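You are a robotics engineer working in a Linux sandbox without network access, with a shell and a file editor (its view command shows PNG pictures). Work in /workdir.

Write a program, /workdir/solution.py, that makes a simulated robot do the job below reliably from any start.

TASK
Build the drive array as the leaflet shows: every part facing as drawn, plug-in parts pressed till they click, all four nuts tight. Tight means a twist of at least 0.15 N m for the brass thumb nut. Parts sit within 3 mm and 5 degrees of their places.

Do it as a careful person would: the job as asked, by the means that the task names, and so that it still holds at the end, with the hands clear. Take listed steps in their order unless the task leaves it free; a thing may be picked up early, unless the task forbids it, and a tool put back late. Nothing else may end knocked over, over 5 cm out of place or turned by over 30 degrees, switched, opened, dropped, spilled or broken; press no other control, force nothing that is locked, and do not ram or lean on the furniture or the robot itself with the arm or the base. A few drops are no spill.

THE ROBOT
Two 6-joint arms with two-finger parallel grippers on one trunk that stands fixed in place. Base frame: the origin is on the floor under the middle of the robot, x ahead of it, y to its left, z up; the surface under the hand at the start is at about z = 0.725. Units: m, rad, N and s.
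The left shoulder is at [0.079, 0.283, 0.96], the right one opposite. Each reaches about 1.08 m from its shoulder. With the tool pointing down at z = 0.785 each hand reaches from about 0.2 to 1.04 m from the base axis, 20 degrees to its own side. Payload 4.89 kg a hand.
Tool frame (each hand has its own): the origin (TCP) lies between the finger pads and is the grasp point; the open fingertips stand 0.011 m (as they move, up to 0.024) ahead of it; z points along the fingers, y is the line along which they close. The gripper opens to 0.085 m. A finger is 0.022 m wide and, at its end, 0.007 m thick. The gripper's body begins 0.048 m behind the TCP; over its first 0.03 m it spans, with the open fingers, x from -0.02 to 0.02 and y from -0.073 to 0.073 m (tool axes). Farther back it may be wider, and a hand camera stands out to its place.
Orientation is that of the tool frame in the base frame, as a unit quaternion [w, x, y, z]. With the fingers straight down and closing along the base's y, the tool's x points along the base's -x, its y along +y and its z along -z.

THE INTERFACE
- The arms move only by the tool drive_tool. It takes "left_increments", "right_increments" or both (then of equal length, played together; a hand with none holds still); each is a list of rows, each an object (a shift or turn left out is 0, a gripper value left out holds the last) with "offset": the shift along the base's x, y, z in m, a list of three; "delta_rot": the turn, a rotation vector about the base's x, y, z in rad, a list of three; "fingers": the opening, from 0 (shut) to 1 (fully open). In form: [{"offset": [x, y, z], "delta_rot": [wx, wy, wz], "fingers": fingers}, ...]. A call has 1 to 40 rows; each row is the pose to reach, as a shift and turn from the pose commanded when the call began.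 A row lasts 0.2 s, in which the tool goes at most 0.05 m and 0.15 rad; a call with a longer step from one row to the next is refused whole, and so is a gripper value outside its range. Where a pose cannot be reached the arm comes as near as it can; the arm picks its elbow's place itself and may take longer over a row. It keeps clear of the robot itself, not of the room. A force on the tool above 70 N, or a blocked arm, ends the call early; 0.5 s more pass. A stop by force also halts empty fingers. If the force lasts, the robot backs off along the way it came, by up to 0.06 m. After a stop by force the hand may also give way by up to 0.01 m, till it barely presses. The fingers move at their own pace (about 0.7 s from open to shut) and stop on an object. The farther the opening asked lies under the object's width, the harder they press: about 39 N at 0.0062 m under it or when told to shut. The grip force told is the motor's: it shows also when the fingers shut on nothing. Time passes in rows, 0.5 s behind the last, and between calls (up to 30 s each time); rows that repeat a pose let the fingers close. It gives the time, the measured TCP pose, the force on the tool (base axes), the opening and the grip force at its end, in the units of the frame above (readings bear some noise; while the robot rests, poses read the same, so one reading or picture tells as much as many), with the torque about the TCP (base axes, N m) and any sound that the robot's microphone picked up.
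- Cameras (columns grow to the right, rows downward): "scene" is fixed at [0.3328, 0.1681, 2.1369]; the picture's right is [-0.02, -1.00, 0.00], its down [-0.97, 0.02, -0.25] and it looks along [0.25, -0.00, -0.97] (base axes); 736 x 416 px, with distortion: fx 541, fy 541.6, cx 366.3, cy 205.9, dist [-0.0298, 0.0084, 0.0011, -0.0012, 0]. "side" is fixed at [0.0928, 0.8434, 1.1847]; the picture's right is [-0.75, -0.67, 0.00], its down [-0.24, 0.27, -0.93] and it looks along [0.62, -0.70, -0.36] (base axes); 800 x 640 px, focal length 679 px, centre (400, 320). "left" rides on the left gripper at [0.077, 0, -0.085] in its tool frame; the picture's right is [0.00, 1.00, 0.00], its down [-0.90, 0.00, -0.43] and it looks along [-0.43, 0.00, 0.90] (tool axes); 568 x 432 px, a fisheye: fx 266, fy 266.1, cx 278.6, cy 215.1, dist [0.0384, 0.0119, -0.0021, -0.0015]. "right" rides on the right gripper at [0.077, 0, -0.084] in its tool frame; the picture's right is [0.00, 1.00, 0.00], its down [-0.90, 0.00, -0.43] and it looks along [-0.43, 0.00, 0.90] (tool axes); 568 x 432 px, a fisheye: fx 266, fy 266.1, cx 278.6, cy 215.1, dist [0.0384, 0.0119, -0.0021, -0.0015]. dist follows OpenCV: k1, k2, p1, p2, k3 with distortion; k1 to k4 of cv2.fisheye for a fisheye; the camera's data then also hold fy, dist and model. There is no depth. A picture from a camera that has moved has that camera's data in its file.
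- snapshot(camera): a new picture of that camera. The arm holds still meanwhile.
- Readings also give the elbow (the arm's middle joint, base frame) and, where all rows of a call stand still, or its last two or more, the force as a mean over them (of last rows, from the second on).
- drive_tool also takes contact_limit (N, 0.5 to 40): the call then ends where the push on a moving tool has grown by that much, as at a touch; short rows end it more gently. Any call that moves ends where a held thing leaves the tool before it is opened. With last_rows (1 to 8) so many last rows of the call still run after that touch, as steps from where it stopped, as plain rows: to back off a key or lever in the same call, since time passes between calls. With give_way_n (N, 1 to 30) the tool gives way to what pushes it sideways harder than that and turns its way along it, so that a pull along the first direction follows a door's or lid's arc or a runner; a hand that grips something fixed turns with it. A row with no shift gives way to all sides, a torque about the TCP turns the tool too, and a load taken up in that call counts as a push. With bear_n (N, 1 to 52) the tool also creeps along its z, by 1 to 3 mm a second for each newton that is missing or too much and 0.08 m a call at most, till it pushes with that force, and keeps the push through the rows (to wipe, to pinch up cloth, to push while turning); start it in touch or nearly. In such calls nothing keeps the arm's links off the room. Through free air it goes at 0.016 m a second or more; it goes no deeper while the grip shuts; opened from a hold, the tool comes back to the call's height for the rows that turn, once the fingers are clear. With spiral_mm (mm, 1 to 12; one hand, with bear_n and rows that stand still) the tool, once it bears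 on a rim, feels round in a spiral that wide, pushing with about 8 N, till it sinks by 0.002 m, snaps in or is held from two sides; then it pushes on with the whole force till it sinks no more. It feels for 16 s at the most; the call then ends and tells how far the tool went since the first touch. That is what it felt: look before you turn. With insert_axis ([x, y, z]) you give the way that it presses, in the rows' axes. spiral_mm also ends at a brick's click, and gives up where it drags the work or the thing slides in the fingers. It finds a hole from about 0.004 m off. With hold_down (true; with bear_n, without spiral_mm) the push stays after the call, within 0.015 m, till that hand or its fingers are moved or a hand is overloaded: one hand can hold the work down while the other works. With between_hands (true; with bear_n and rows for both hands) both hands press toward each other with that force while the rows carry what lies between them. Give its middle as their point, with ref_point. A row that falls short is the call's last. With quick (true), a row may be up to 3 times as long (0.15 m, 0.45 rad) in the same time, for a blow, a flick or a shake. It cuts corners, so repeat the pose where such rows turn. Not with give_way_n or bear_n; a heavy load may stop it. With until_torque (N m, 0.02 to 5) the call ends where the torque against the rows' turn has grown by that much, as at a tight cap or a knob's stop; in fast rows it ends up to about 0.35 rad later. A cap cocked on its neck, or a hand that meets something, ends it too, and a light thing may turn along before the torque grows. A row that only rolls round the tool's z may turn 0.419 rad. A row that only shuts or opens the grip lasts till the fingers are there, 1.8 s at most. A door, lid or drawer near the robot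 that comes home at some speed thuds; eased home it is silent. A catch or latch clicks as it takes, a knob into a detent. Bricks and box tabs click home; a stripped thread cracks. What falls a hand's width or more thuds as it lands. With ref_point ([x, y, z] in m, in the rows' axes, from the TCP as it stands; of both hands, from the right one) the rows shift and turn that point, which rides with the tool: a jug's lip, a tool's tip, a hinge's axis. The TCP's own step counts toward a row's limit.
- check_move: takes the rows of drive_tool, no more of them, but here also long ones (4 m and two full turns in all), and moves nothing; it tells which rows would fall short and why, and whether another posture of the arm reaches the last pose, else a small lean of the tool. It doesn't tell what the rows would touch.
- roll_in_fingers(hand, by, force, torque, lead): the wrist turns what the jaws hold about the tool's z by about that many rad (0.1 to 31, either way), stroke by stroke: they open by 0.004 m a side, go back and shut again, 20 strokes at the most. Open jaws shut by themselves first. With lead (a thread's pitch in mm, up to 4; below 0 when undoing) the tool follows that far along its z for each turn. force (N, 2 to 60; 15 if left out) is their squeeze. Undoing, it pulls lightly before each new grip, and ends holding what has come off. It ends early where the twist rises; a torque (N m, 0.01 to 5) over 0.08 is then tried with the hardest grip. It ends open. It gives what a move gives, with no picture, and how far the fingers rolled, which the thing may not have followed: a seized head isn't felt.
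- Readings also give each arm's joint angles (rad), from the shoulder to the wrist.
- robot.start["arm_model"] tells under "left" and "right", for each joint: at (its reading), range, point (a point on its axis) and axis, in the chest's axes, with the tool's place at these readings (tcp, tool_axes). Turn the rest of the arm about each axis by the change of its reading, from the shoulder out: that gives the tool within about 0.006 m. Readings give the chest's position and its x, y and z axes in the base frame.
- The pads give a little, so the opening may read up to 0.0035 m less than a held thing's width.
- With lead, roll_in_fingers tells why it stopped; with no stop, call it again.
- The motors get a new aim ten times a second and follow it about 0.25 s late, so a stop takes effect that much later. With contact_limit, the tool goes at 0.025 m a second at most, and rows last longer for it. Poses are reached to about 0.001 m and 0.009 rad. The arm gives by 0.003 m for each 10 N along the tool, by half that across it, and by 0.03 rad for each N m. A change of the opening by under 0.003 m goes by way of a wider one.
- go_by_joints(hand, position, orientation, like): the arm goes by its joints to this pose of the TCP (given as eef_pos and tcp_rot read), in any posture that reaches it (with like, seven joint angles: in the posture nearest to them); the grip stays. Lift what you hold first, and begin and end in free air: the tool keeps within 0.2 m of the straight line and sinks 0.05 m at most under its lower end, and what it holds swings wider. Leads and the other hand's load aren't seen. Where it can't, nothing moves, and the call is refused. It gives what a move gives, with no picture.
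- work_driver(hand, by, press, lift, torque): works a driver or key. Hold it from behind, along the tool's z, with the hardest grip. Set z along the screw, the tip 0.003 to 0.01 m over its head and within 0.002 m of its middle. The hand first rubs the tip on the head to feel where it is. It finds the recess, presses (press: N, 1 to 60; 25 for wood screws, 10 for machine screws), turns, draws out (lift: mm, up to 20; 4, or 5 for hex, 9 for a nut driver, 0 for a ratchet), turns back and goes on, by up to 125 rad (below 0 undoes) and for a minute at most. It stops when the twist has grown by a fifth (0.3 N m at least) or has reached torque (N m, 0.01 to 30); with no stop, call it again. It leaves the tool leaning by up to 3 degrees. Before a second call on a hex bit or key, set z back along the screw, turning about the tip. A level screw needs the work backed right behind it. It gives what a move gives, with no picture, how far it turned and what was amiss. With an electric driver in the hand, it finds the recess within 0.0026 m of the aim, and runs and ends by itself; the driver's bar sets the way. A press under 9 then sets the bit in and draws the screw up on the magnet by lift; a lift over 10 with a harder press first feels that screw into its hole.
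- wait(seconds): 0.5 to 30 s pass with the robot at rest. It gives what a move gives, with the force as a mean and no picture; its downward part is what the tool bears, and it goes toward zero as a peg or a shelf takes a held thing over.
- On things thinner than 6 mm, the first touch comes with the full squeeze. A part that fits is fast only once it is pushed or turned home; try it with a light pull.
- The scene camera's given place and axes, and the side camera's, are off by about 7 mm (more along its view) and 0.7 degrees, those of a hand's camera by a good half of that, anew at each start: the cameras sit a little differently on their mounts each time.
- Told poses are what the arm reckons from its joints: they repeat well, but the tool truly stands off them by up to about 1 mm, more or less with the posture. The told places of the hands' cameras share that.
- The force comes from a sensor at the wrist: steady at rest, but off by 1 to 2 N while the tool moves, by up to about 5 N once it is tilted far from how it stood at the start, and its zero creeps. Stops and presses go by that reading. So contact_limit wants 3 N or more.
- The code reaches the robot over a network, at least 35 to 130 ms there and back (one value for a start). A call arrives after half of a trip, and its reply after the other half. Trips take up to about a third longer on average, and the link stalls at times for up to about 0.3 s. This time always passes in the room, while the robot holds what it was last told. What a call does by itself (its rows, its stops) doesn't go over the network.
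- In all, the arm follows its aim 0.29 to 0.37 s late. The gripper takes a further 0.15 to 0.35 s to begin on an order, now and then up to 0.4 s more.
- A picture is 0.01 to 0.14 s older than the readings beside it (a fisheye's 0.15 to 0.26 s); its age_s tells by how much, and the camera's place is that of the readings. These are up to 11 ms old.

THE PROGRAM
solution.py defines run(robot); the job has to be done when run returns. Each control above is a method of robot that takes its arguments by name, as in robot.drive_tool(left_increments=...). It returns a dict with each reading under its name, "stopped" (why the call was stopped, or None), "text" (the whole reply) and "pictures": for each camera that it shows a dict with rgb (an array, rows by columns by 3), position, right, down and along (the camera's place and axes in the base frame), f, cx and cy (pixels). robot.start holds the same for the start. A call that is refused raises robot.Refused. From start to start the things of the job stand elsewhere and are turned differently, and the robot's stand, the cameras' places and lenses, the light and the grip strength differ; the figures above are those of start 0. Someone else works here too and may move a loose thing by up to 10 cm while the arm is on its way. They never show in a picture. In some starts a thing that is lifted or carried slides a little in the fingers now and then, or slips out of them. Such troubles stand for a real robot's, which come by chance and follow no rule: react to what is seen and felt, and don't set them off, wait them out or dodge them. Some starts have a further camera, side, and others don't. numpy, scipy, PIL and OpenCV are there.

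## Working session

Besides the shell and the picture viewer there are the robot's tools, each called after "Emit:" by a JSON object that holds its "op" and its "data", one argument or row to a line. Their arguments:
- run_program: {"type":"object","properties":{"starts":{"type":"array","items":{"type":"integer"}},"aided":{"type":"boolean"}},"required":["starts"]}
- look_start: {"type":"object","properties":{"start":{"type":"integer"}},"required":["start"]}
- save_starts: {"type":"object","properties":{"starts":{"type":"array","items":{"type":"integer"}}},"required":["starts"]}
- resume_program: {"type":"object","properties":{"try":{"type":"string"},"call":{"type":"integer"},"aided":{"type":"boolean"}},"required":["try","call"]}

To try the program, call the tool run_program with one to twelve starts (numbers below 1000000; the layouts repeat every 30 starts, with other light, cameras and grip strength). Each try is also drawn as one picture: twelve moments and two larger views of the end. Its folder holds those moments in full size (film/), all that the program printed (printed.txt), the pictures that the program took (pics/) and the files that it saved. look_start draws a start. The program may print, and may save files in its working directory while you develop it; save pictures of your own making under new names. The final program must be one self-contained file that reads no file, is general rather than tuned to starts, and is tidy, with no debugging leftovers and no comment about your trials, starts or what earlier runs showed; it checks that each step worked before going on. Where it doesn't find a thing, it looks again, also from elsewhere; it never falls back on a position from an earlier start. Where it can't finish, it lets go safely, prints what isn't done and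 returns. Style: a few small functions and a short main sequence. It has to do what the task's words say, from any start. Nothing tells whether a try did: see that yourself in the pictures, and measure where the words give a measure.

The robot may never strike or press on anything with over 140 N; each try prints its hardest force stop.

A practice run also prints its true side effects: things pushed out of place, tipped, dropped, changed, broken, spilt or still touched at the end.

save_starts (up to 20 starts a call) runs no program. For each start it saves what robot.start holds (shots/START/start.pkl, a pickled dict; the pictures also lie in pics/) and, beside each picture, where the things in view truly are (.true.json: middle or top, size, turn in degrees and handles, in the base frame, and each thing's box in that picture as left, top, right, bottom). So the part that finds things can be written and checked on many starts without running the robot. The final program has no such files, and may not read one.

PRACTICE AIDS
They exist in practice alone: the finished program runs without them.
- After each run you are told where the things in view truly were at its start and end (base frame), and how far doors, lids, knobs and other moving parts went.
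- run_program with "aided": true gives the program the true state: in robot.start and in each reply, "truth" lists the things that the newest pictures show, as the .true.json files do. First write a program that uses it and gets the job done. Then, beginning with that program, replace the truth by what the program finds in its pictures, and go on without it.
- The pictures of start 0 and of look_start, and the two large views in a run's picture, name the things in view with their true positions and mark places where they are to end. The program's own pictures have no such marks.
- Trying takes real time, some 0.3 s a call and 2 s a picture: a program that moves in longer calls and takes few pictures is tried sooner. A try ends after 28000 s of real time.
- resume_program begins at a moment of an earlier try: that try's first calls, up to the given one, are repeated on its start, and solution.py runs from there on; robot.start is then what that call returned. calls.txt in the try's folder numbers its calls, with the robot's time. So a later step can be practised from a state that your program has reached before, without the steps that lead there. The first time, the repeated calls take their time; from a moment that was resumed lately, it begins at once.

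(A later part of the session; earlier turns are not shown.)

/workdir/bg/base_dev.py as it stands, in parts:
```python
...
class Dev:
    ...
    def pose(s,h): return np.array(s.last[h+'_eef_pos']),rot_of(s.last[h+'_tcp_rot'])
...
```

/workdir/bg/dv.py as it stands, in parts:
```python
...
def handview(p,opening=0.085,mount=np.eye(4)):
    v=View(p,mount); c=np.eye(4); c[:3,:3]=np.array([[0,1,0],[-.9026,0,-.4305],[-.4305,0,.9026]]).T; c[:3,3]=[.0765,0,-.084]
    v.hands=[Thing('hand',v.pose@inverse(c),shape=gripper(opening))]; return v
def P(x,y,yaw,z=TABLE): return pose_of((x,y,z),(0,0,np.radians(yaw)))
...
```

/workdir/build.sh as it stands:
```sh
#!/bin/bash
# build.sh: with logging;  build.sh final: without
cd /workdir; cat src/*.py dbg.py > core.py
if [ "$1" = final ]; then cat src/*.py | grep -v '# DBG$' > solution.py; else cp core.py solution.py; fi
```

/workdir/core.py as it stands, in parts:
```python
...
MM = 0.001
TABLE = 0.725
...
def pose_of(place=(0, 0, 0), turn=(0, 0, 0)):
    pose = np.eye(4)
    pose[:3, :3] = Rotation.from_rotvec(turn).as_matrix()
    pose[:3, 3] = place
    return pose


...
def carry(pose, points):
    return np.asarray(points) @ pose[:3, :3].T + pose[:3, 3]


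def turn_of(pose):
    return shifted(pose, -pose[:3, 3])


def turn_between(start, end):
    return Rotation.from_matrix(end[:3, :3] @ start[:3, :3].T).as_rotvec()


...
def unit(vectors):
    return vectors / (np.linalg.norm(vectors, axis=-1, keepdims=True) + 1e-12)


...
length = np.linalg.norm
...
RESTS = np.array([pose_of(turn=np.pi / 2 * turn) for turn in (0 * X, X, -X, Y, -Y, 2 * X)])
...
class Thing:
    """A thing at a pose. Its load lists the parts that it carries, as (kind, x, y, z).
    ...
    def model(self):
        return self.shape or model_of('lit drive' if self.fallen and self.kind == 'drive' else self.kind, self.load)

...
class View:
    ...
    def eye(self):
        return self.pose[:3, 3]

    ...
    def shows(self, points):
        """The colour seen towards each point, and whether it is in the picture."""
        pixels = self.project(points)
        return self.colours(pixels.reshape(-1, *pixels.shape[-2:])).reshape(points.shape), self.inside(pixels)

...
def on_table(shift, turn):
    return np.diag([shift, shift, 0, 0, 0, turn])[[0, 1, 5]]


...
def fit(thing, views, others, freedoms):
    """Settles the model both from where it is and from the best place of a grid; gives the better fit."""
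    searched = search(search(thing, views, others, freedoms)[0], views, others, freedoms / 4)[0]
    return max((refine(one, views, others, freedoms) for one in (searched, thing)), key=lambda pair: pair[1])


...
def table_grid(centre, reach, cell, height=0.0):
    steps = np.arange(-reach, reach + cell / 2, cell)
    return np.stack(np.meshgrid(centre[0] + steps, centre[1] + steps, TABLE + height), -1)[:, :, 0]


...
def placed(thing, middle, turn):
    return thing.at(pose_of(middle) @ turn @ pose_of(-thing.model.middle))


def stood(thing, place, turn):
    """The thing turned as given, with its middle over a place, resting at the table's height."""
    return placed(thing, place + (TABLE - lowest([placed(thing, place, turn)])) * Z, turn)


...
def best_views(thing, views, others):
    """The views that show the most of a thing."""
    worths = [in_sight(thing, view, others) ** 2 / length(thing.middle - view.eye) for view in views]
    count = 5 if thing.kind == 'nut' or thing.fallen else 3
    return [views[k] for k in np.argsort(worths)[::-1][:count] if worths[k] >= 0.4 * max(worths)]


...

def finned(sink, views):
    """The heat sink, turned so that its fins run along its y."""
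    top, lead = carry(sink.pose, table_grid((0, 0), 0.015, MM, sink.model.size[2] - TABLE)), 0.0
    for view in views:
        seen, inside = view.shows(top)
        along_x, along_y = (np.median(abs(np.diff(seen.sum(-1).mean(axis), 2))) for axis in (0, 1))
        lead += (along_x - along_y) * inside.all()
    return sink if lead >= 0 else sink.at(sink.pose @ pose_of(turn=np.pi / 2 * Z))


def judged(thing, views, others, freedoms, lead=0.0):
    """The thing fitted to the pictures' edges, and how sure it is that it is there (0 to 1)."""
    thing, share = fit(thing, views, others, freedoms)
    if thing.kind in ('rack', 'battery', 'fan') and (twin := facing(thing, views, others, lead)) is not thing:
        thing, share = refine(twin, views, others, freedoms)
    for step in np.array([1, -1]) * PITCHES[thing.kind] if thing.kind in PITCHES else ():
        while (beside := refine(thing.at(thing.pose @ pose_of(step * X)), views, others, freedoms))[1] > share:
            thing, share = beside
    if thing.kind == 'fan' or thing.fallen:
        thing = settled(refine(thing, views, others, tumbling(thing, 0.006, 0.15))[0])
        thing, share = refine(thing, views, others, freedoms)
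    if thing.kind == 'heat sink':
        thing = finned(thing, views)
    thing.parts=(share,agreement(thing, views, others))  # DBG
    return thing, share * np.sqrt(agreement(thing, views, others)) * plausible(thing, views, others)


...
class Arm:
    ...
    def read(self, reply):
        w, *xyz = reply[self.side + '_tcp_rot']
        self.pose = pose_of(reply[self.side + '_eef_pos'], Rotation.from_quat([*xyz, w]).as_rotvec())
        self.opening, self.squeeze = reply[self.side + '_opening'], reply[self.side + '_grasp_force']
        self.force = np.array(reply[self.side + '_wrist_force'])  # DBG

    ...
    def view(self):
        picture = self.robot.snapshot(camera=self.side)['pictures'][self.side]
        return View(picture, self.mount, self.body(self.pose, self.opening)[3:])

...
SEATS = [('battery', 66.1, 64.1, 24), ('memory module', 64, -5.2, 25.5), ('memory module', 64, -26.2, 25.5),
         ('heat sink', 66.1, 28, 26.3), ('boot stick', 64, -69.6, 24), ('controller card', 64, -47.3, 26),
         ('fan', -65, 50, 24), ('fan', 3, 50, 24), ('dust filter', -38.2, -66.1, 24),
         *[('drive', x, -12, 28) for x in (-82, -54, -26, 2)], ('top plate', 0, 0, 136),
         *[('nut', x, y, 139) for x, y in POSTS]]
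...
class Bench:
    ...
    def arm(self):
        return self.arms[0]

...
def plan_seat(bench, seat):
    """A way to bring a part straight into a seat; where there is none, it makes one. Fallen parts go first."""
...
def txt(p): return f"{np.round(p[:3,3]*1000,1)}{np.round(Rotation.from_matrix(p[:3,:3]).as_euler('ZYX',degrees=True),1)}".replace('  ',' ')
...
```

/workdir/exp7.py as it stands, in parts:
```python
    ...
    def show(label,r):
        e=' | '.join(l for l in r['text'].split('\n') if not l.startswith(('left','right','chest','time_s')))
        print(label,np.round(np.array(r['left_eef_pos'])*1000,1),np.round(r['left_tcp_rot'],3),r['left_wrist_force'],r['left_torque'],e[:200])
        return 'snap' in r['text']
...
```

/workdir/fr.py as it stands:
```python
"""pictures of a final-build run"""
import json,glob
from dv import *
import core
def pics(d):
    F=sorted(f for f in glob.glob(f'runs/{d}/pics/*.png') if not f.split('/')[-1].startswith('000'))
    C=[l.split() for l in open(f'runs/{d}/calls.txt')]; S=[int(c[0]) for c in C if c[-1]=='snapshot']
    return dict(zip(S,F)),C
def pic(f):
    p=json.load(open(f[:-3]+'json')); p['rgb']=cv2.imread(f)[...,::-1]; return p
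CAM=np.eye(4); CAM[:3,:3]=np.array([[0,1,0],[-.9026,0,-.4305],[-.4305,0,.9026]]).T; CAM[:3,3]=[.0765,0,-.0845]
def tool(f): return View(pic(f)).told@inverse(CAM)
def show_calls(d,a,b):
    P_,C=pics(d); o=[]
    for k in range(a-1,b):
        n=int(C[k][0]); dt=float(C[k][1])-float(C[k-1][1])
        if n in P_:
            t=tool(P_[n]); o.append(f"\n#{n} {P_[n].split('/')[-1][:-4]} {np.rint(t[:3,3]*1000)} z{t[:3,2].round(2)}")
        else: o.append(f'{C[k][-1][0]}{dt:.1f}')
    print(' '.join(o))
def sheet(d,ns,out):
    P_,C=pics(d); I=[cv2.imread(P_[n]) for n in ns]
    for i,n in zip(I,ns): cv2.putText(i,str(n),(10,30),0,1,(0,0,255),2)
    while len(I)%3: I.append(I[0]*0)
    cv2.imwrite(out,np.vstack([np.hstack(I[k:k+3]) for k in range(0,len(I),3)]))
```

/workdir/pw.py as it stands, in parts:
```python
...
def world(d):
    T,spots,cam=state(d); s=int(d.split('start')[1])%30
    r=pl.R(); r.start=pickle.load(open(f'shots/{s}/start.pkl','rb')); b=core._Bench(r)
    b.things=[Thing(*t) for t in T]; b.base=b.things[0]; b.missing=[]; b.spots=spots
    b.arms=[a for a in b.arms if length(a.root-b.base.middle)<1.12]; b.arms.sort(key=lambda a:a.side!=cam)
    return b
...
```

```bash
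cd /workdir && export OMP_NUM_THREADS=1 OPENBLAS_NUM_THREADS=1; cp solution.py solution_022.py; timeout 40 python -c "
from fr import *
P_,C=pics('022_start320'); show_calls('022_start320',112,215)
ns=sorted(P_); sheet('022_start320',ns[-9:],'v/s320.png')
P_,C=pics('022_start307'); show_calls('022_start307',255,310)
" | cut -c1-130
```

```text
d2.5 d8.3 d1.9 d2.5 d4.2 d4.6 d2.5 d4.4 
#120 147_left [626.  83. 923.] z[ 0.  0. -1.] d1.9 
#122 149_left [626.  84. 799.] z[-0. -0. -1.] d2.7 d2.2 d2.0 d2.2 d1.8 d0.9 d1.6 
#130 158_left [736. 185. 923.] z[-0. -0. -1.] d4.0 
#132 160_left [640.  80. 914.] z[-0.  0. -1.] d2.9 
#134 162_left [683. -35. 914.] z[ 0. -0. -1.] d13.4 
#136 165_left [519. 136. 914.] z[ 0. -0. -1.] d5.2 d1.4 
#139 168_left [700.  50. 914.] z[-0. -0. -1.] d4.2 
#141 170_left [603.  81. 914.] z[ 0.25  0.48 -0.84] d2.0 
#143 172_left [604.  81. 802.] z[ 0.24  0.48 -0.84] d2.8 d2.3 d1.9 d2.5 d1.3 d1.0 d2.8 
#151 181_left [624.   2. 923.] z[-0. -0. -1.] d3.8 
#153 183_left [754.  39. 914.] z[-0.01 -0.   -1.  ] d5.2 d3.6 
#156 186_left [752. 165. 913.] z[-0.  0. -1.] d31.1 
#158 189_left [580. 137. 914.] z[ 0.    0.01 -1.  ] d5.2 d1.3 
#161 192_left [760.  48. 913.] z[-0.  0. -1.] d5.2 d1.2 
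#164 195_left [670.  92. 910.] z[-0.    0.01 -1.  ] d1.5 d24.9 
#167 199_left [627.   2. 921.] z[-0.    0.01 -1.  ] d5.2 d1.6 
#170 202_left [714. 182. 914.] z[ 0.  0. -1.] d3.6 
#172 204_left [670.  92. 910.] z[ 0.    0.01 -1.  ] d1.8 d25.8 d1.3 
#176 209_left [760.  47. 921.] z[-0. -0. -1.] d5.3 d1.4 
#179 212_left [581. 137. 914.] z[ 0.  0. -1.] d1.6 
#181 214_left [670.  92. 909.] z[-0.  0. -1.] d1.5 d25.0 
#184 218_left [714. 182. 922.] z[-0.01 -0.   -1.  ] d5.2 d1.5 
#187 221_left [626.   2. 914.] z[-0. -0. -1.] d3.6 
#189 223_left [670.  92. 910.] z[-0.01 -0.01 -1.  ] d1.8 d21.8 
#192 227_left [581. 136. 922.] z[ 0.  0. -1.] d5.2 d1.4 
#195 230_left [760.  46. 914.] z[ 0.  0. -1.] d5.3 d1.1 
#198 233_left [670.  92. 910.] z[ 0.    0.01 -1.  ] d1.6 d23.2 
#201 237_left [626.   2. 921.] z[ 0. -0. -1.] d5.1 d1.6 
#204 240_left [716. 182. 914.] z[-0. -0. -1.] d3.5 
#206 242_left [670.  92. 910.] z[ 0.  0. -1.] d1.8 d25.0 d1.1 
#210 247_left [760.  47. 921.] z[ 0.01 -0.   -1.  ] d5.2 d1.4 
#213 250_left [581. 138. 914.] z[ 0.01 -0.   -1.  ] d1.6 
#215 252_left [670.  92. 910.] z[-0.  0. -1.]
d2.1 d4.0 d4.5 d2.0 d4.5 d4.4 
#261 300_right [ 899. -103.  916.] z[-0.    0.2  -0.98] d1.9 
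#263 302_right [ 898. -104.  838.] z[ 0.    0.2  -0.98] d3.6 d1.5 d1.8 d3.4 
#268 307_right [734. 210. 965.] z[ 0.01  0.2  -0.98] d7.2 
#270 309_right [737. 212. 860.] z[ 0.01  0.2  -0.98] d4.8 d2.2 d18.6 d2.1 d2.2 d5.4 d0.8 d4.3 
#279 319_left [677. -23. 923.] z[-0.  0. -1.] d3.5 
#281 321_left [679. -22. 875.] z[-0.01 -0.   -1.  ] d6.3 d1.3 d1.8 d1.8 d1.3 d0.8 d1.7 
#289 330_left [577. -33. 924.] z[ 0.  0. -1.] d3.7 
#291 332_left [708. -66. 913.] z[-0. -0. -1.] d5.1 d3.4 
#294 335_left [770.  43. 914.] z[-0. -0. -1.] d35.1 d1.2 
#297 339_left [752. 534. 973.] z[ 0.  0. -1.] d2.2 
#299 341_left [694. 293. 974.] z[-0.  0. -1.] d2.4 
#301 343_left [705.  35. 973.] z[-0.01  0.   -1.  ] d1.9 
#303 345_left [ 745. -132.  974.] z[-0. -0. -1.] d32.7 
#305 347_left [ 728. -168.  943.] z[-0.  0. -1.] d1.8 
#307 349_left [690. -14. 944.] z[-0. -0. -1.] d5.1 d2.8 
#310 353_left [861. 290. 944.] z[-0.  0. -1.]
```

View /workdir/v/s320.png

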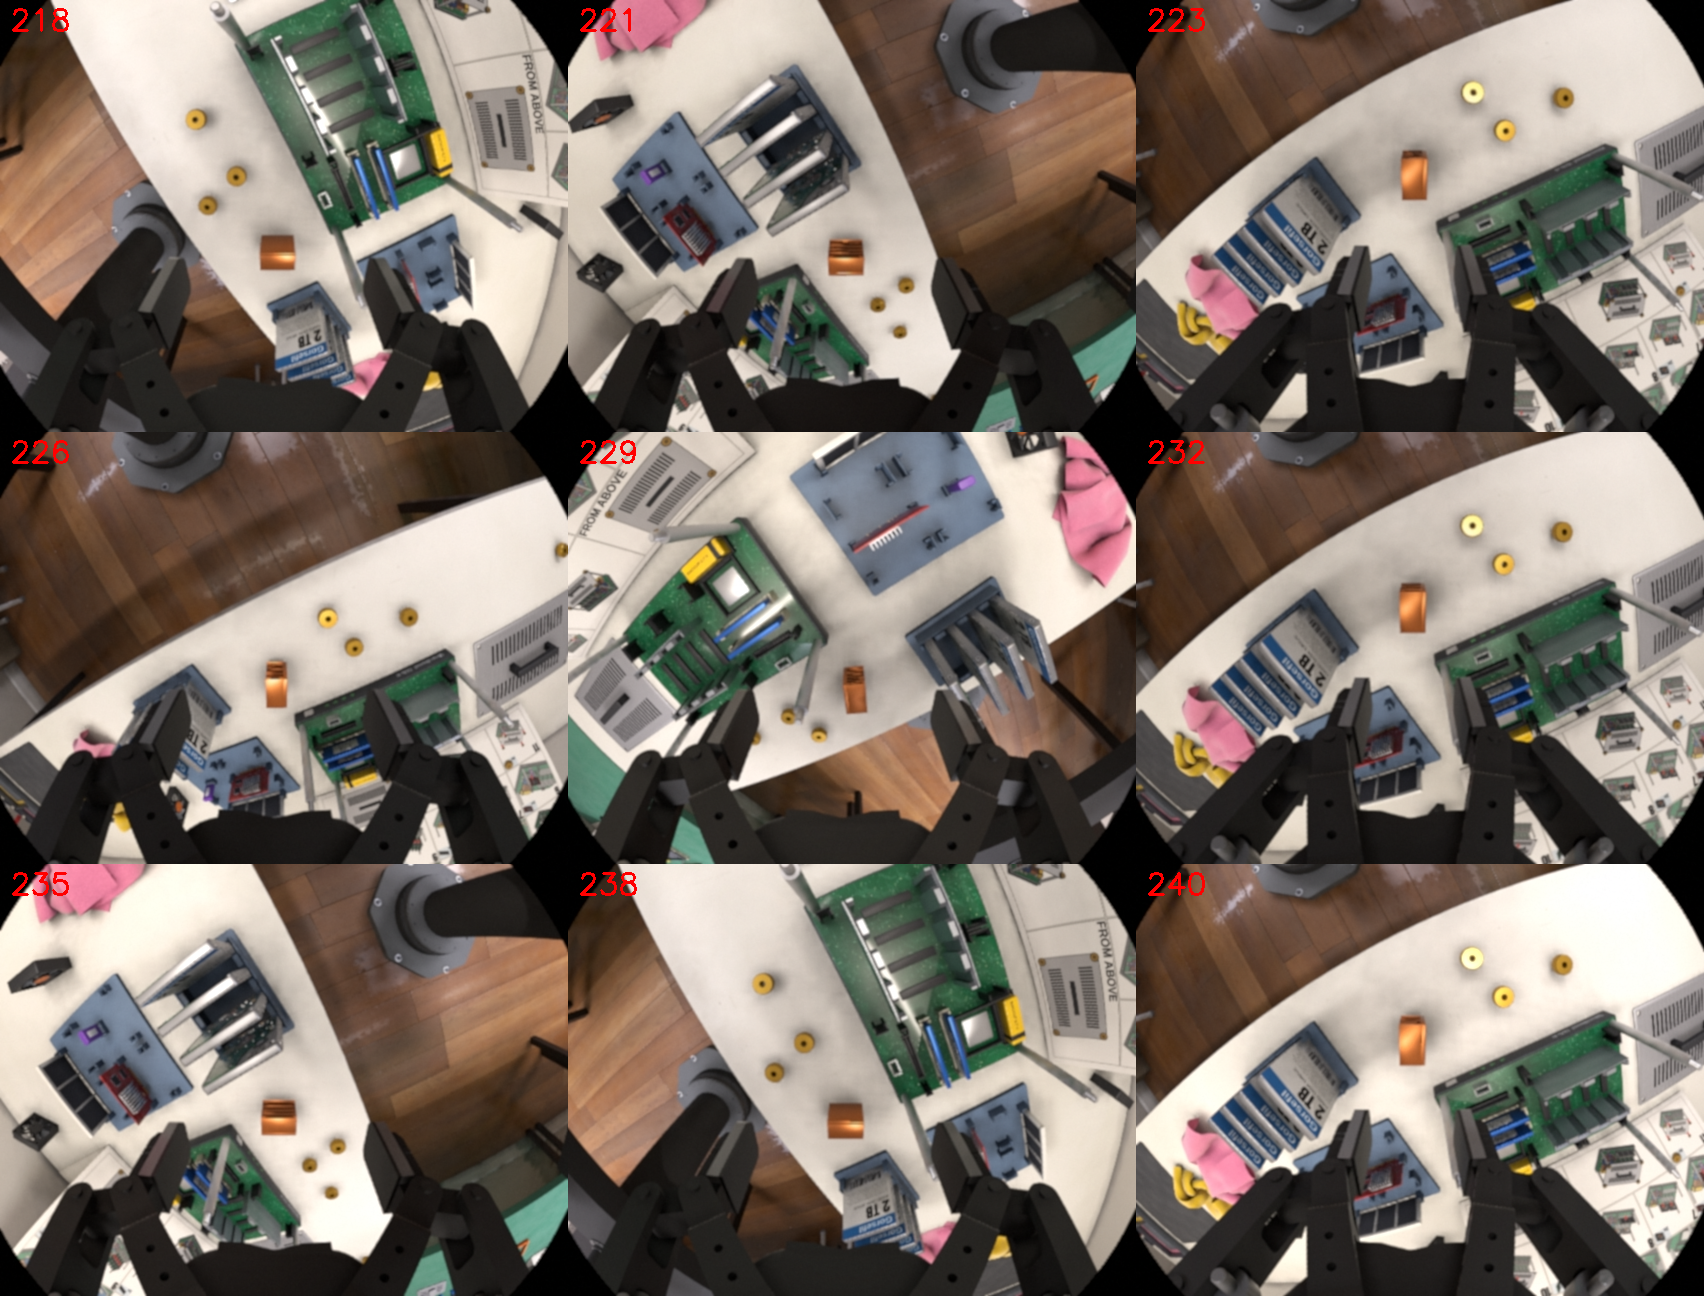

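```bash
cd /workdir && export OMP_NUM_THREADS=1 OPENBLAS_NUM_THREADS=1; timeout 20 python -c "
from fr import *
sheet('022_start307',[281,289,291,294,303,307],'v/s307.png')
"; cat > t20.py <<'E'
from fr import *
def stripes(sink,view):
    top=carry(sink.pose, table_grid((0, 0), 0.015, MM, sink.model.size[2] - TABLE))
    seen, inside = view.shows(top)
    ax, ay = (np.median(abs(np.diff(seen.sum(-1).mean(axis), 2))) for axis in (0, 1))
    return round(float(ax),3),round(float(ay),3),round(float(unit(view.eye-top[15,15])@sink.pose[:3,2]),2),bool(inside.all())
P_,C=pics('022_start320'); ns=[151,153,156,158,161,164,167,170,172,218,221]
V={n:handview(pic(P_[n])) for n in ns}
s=Thing('heat sink',np.eye(4),fallen=True)
best=None
for yaw in (63,-27,47):
    g=stood(s,np.array([.669,.093,0]),pose_of(turn=np.radians(yaw)*Z)@RESTS[1])
    one,sh=fit(g,[V[n] for n in (158,161,164,167,170)],[],on_table(.008,.3)); print(txt(one),sh)
    if not best or sh>best[0]: best=sh,one
one=best[1]; flip=placed(one,one.middle,turn_of(one.pose)@pose_of(turn=np.pi*X))
for n in ns: print(n,stripes(one,V[n]),stripes(flip,V[n]))
up=Thing('heat sink',P(.623,.079,164)); W=[handview(pic(P_[n])) for n in (120,122)]
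up=fit(up,W,[],on_table(.008,.3))[0]
for v in W: print('up',stripes(up,v))
for n in sorted(P_)[8:21]: print('survey',n,stripes(up,handview(pic(P_[n]))))
E
timeout 60 python t20.py
```

```text
heat sink [654.8 107.4 745. ] [62.15  0.   90.  ] 0.20285714285714285
heat sink [674.  103.5 745. ] [-20.46  -0.    90.  ] 0.4838709677419355
heat sink [661.9 102.  745. ] [44.72  0.   90.  ] 0.16644823066841416
151 (0.005, 0.014, 0.48, True) (0.003, 0.007, -0.54, True)
153 (0.003, 0.001, 0.15, True) (0.002, 0.002, -0.22, True)
156 (0.004, 0.009, -0.56, True) (0.001, 0.001, 0.5, True)
158 (0.004, 0.002, -0.1, True) (0.001, 0.001, 0.02, True)
161 (0.001, 0.001, 0.05, True) (0.003, 0.001, -0.12, True)
164 (0.008, 0.0, -0.08, True) (0.006, 0.0, -0.01, True)
167 (0.006, 0.016, 0.53, True) (0.002, 0.005, -0.58, True)
170 (0.004, 0.012, -0.59, True) (0.001, 0.001, 0.54, True)
172 (0.007, 0.001, -0.07, True) (0.004, 0.0, -0.02, True)
218 (0.003, 0.009, -0.58, True) (0.001, 0.001, 0.53, True)
221 (0.005, 0.012, 0.54, True) (0.003, 0.008, -0.6, True)
up (0.075, 0.006, 0.96, True)
up (0.22, 0.009, 0.86, True)
survey 21 (0.035, 0.006, 0.8, True)
survey 23 (0.042, 0.002, 0.74, False)
survey 26 (0.004, 0.002, 0.62, True)
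survey 28 (0.014, 0.002, 0.73, True)
survey 30 (0.185, 0.008, 0.95, True)
survey 32 (0.046, 0.003, 0.99, True)
survey 34 (0.015, 0.005, 0.79, True)
survey 36 (0.006, 0.0, 0.54, False)
survey 38 (0.018, 0.007, 0.83, True)
survey 40 (0.003, 0.001, 0.84, False)
survey 42 (0.108, 0.006, 0.99, True)
survey 45 (0.006, 0.002, 0.6, True)
survey 47 (0.003, 0.0, 0.53, False)
```

View /workdir/v/s307.png

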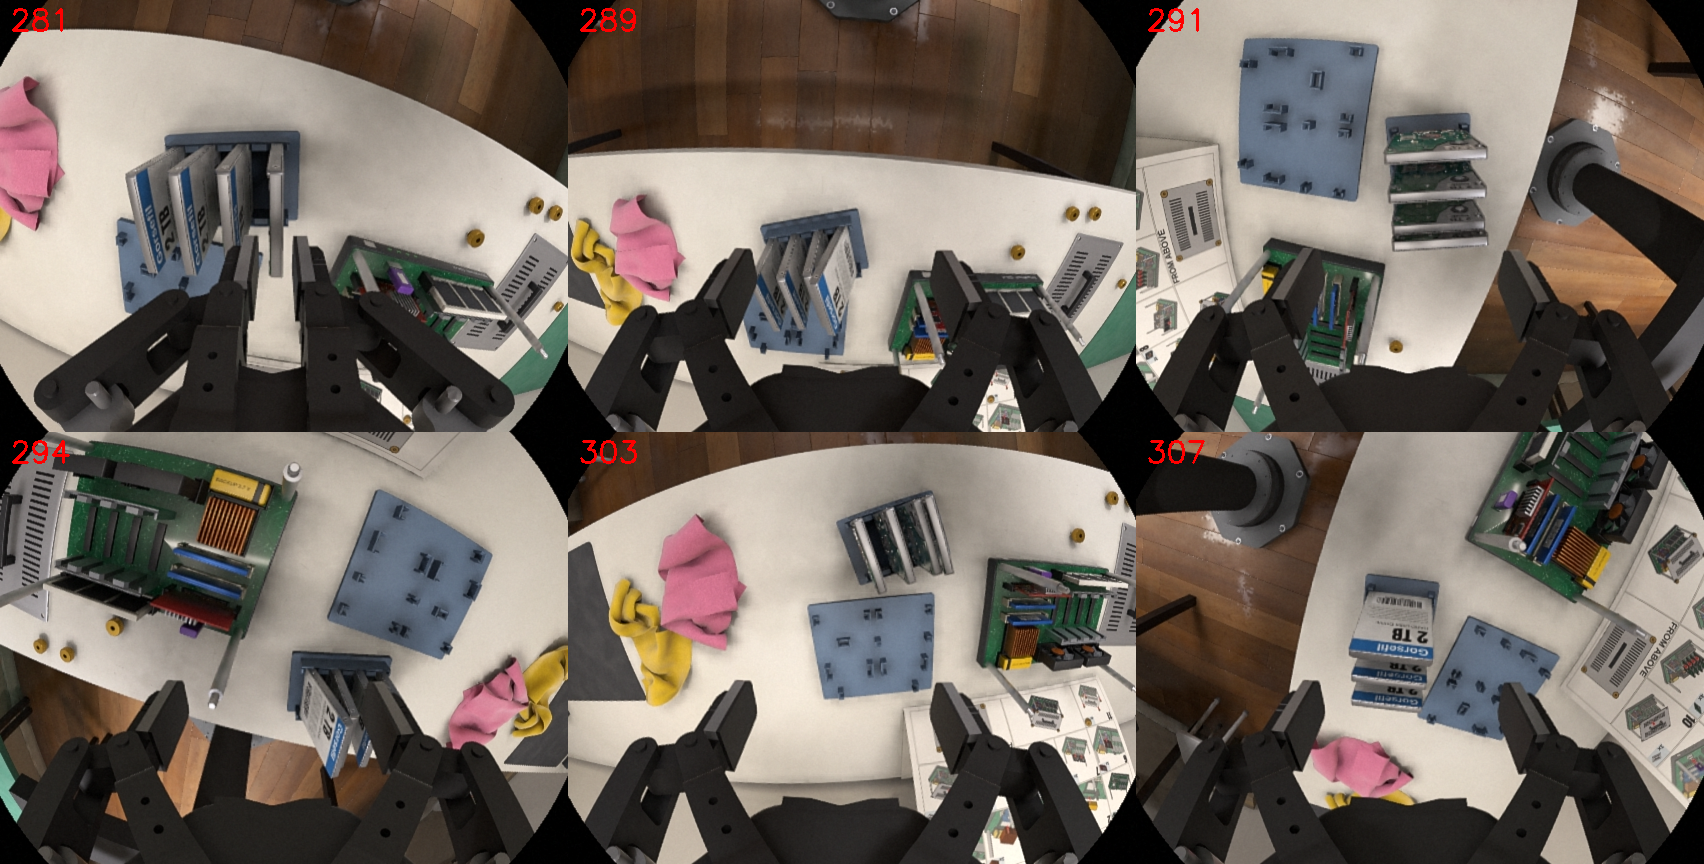

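```bash
cd /workdir && export OMP_NUM_THREADS=1 OPENBLAS_NUM_THREADS=1; cp core.py core_old.py; python - <<'E'
s=open('src/c_xfind.py').read(); a=s.index('def finned'); b=s.index('def judged')
new='''def stripes(sink, views):
    """How clearly the pictures show fins on a heat sink's top, running along its y."""
    top, total = carry(sink.pose, table_grid((0, 0), 0.015, MM, sink.model.size[2] - TABLE)), 0.0
    for view in views:
        seen, inside = view.shows(top)
        along_x, along_y = (np.median(abs(np.diff(seen.sum(-1).mean(axis), 2))) for axis in (0, 1))
        if inside.all() and unit(view.eye - sink.middle) @ sink.pose[:3, 2] > 0.25:
            total += along_x - along_y
    return total


def finned(sink, views):
    """The heat sink, turned as its fins show. A fallen one may be the other way up, on clear evidence."""
    ways = [placed(sink, sink.middle, turn_of(sink.pose) @ flip @ pose_of(turn=turn * Z))
            for flip in RESTS[[0, 5] if sink.fallen else [0]] for turn in (0, np.pi / 2)]
    return max(ways, key=lambda way: stripes(way, views) + 0.004 * (sink.fallen and way is ways[0]))


'''
open('src/c_xfind.py','w').write(s[:a]+new+s[b:])
E
cat src/*.py dbg.py > core.py; cat > t21.py <<'E'
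from fr import *
import core_old,pl,time
P_,C=pics('022_start320'); ns=[151,153,156,158,161,164,167,170,172,218,221,223,226,229,232]
V={n:handview(pic(P_[n])) for n in ns}
base=Thing('base',P(.815,.2,-90),tuple(SEATS[:3]))
s=Thing('heat sink',pose_of((.674,.1035,.745),Rotation.from_euler('ZYX',[-20.46,0,90],degrees=True).as_rotvec()),fallen=True)
for flip in RESTS[[0,5]]:
  for turn in (0,np.pi/2):
    one=placed(s,s.middle,turn_of(s.pose)@flip@pose_of(turn=turn*Z)); row=[]
    for group in ((151,153,156),(158,161,164),(167,170,172),(218,221,223),(226,229,232)):
        new=judged(one,[V[n] for n in group],[base],on_table(.012,.3),lead=25)[0]
        row.append(f'{length(turn_between(one.pose,new.pose)):.2f}'); one=new
    print(row,one.pose[:3,2].round(2),'fins along',one.pose[:3,1].round(2))
# upright: same as before
same=0;n=0
for d,(x,y,yaw) in (('022_start320',(.623,.079,164)),('022_start301',(.622,.13,-21)),('022_start314',(.651,.337,167))):
    Q,_=pics(d); W=[handview(pic(Q[k])) for k in sorted(Q)[8:21]]
    for t in (0,90):
        up=Thing('heat sink',P(x,y,yaw+t)); B=best_views(up,W,[])
        for f in (False,True):
            up.fallen=f; n+=1; same+=np.allclose(finned(up,B).pose,core_old.finned(up,B).pose,atol=1e-9)
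print('same',same,n)
b=pl.world(20); b.things=[t for t in b.things if t.kind not in('heat sink','battery')]+[one]; b.base.load=tuple(SEATS[:3])
def aside(b,plan):
    print('aside',plan.arm.side,plan.grip.width,round(plan.grip.slant,2),plan.goal[:3,2].round(2)); plan.thing.pose=plan.goal
core.put_aside=aside
q=plan_seat(b,SEATS[3]); print(q.arm.side,q.grip.slant)
E
timeout 150 python t21.py 2>&1 | tail -14 | cut -c1-200
```

```text
/workdir/core.py:1785: UserWarning: Gimbal lock detected. Setting third angle to zero since it is not possible to uniquely determine all angles.
  if not any(ease(bench, *source, seated) for source in found):
['1.57', '0.01', '0.15', '0.01', '0.05'] [-0.36 -0.93  0.  ] fins along [-0.93  0.36  0.  ]
['0.12', '0.01', '0.15', '0.01', '0.05'] [-0.36 -0.93  0.  ] fins along [-0.93  0.36  0.  ]
['3.06', '0.01', '0.15', '0.01', '0.05'] [-0.36 -0.93  0.  ] fins along [-0.93  0.36  0.  ]
['3.02', '0.01', '0.15', '0.01', '0.13'] [-0.44 -0.9   0.  ] fins along [ 0.9  -0.44 -0.  ]
same 12 12
aside left 0.024 1.1 [-1.  0.  0.]
aside left 0.04 0.6 [0. 0. 1.]
left 0
```

```bash
cd /workdir && export OMP_NUM_THREADS=1 OPENBLAS_NUM_THREADS=1; ./build.sh final; python -c "import solution; print('import ok')"; echo "DBG: $(grep -c DBG solution.py)"; echo "long lines:"; awk 'length>120' solution.py; echo "diff:"; diff solution_022.py solution.py; timeout 120 python fake.py 25 | tail -1
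```

```text
import ok
DBG: 0
long lines:
diff:
708,710c708,710
< def finned(sink, views):
<     """The heat sink, turned so that its fins run along its y."""
<     top, lead = carry(sink.pose, table_grid((0, 0), 0.015, MM, sink.model.size[2] - TABLE)), 0.0
---
> def stripes(sink, views):
>     """How clearly the pictures show fins on a heat sink's top, running along its y."""
>     top, total = carry(sink.pose, table_grid((0, 0), 0.015, MM, sink.model.size[2] - TABLE)), 0.0
714,715c714,723
<         lead += (along_x - along_y) * inside.all()
<     return sink if lead >= 0 else sink.at(sink.pose @ pose_of(turn=np.pi / 2 * Z))
---
>         if inside.all() and unit(view.eye - sink.middle) @ sink.pose[:3, 2] > 0.25:
>             total += along_x - along_y
>     return total
> 
> 
> def finned(sink, views):
>     """The heat sink, turned as its fins show. A fallen one may be the other way up, on clear evidence."""
>     ways = [placed(sink, sink.middle, turn_of(sink.pose) @ flip @ pose_of(turn=turn * Z))
>             for flip in RESTS[[0, 5] if sink.fallen else [0]] for turn in (0, np.pi / 2)]
>     return max(ways, key=lambda way: stripes(way, views) + 0.004 * (sink.fallen and way is ways[0]))
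[] 249 9.374428272247314
```

```bash
cd /workdir; grep -nE "open\(|pickle|np\.load|np\.save|imread|imwrite|truth|import os" solution.py; echo "--- trial words:"; grep -niE "#.*(start [0-9]|trial|run [0-9]|debug|todo)" solution.py; echo "--- imports:"; grep -nE "^(import|from) " solution.py; echo "--- users of finned:"; grep -n "finned\|stripes" solution.py; wc -l solution.py
```

```text
--- trial words:
--- imports:
7:import collections
8:import contextlib
9:import dataclasses
10:import functools
11:import itertools
13:import cv2
14:import numpy as np
15:from scipy.optimize import least_squares
16:from scipy.spatial.transform import Rotation
--- users of finned:
708:def stripes(sink, views):
719:def finned(sink, views):
723:    return max(ways, key=lambda way: stripes(way, views) + 0.004 * (sink.fallen and way is ways[0]))
738:        thing = finned(thing, views)
1911 solution.py
```

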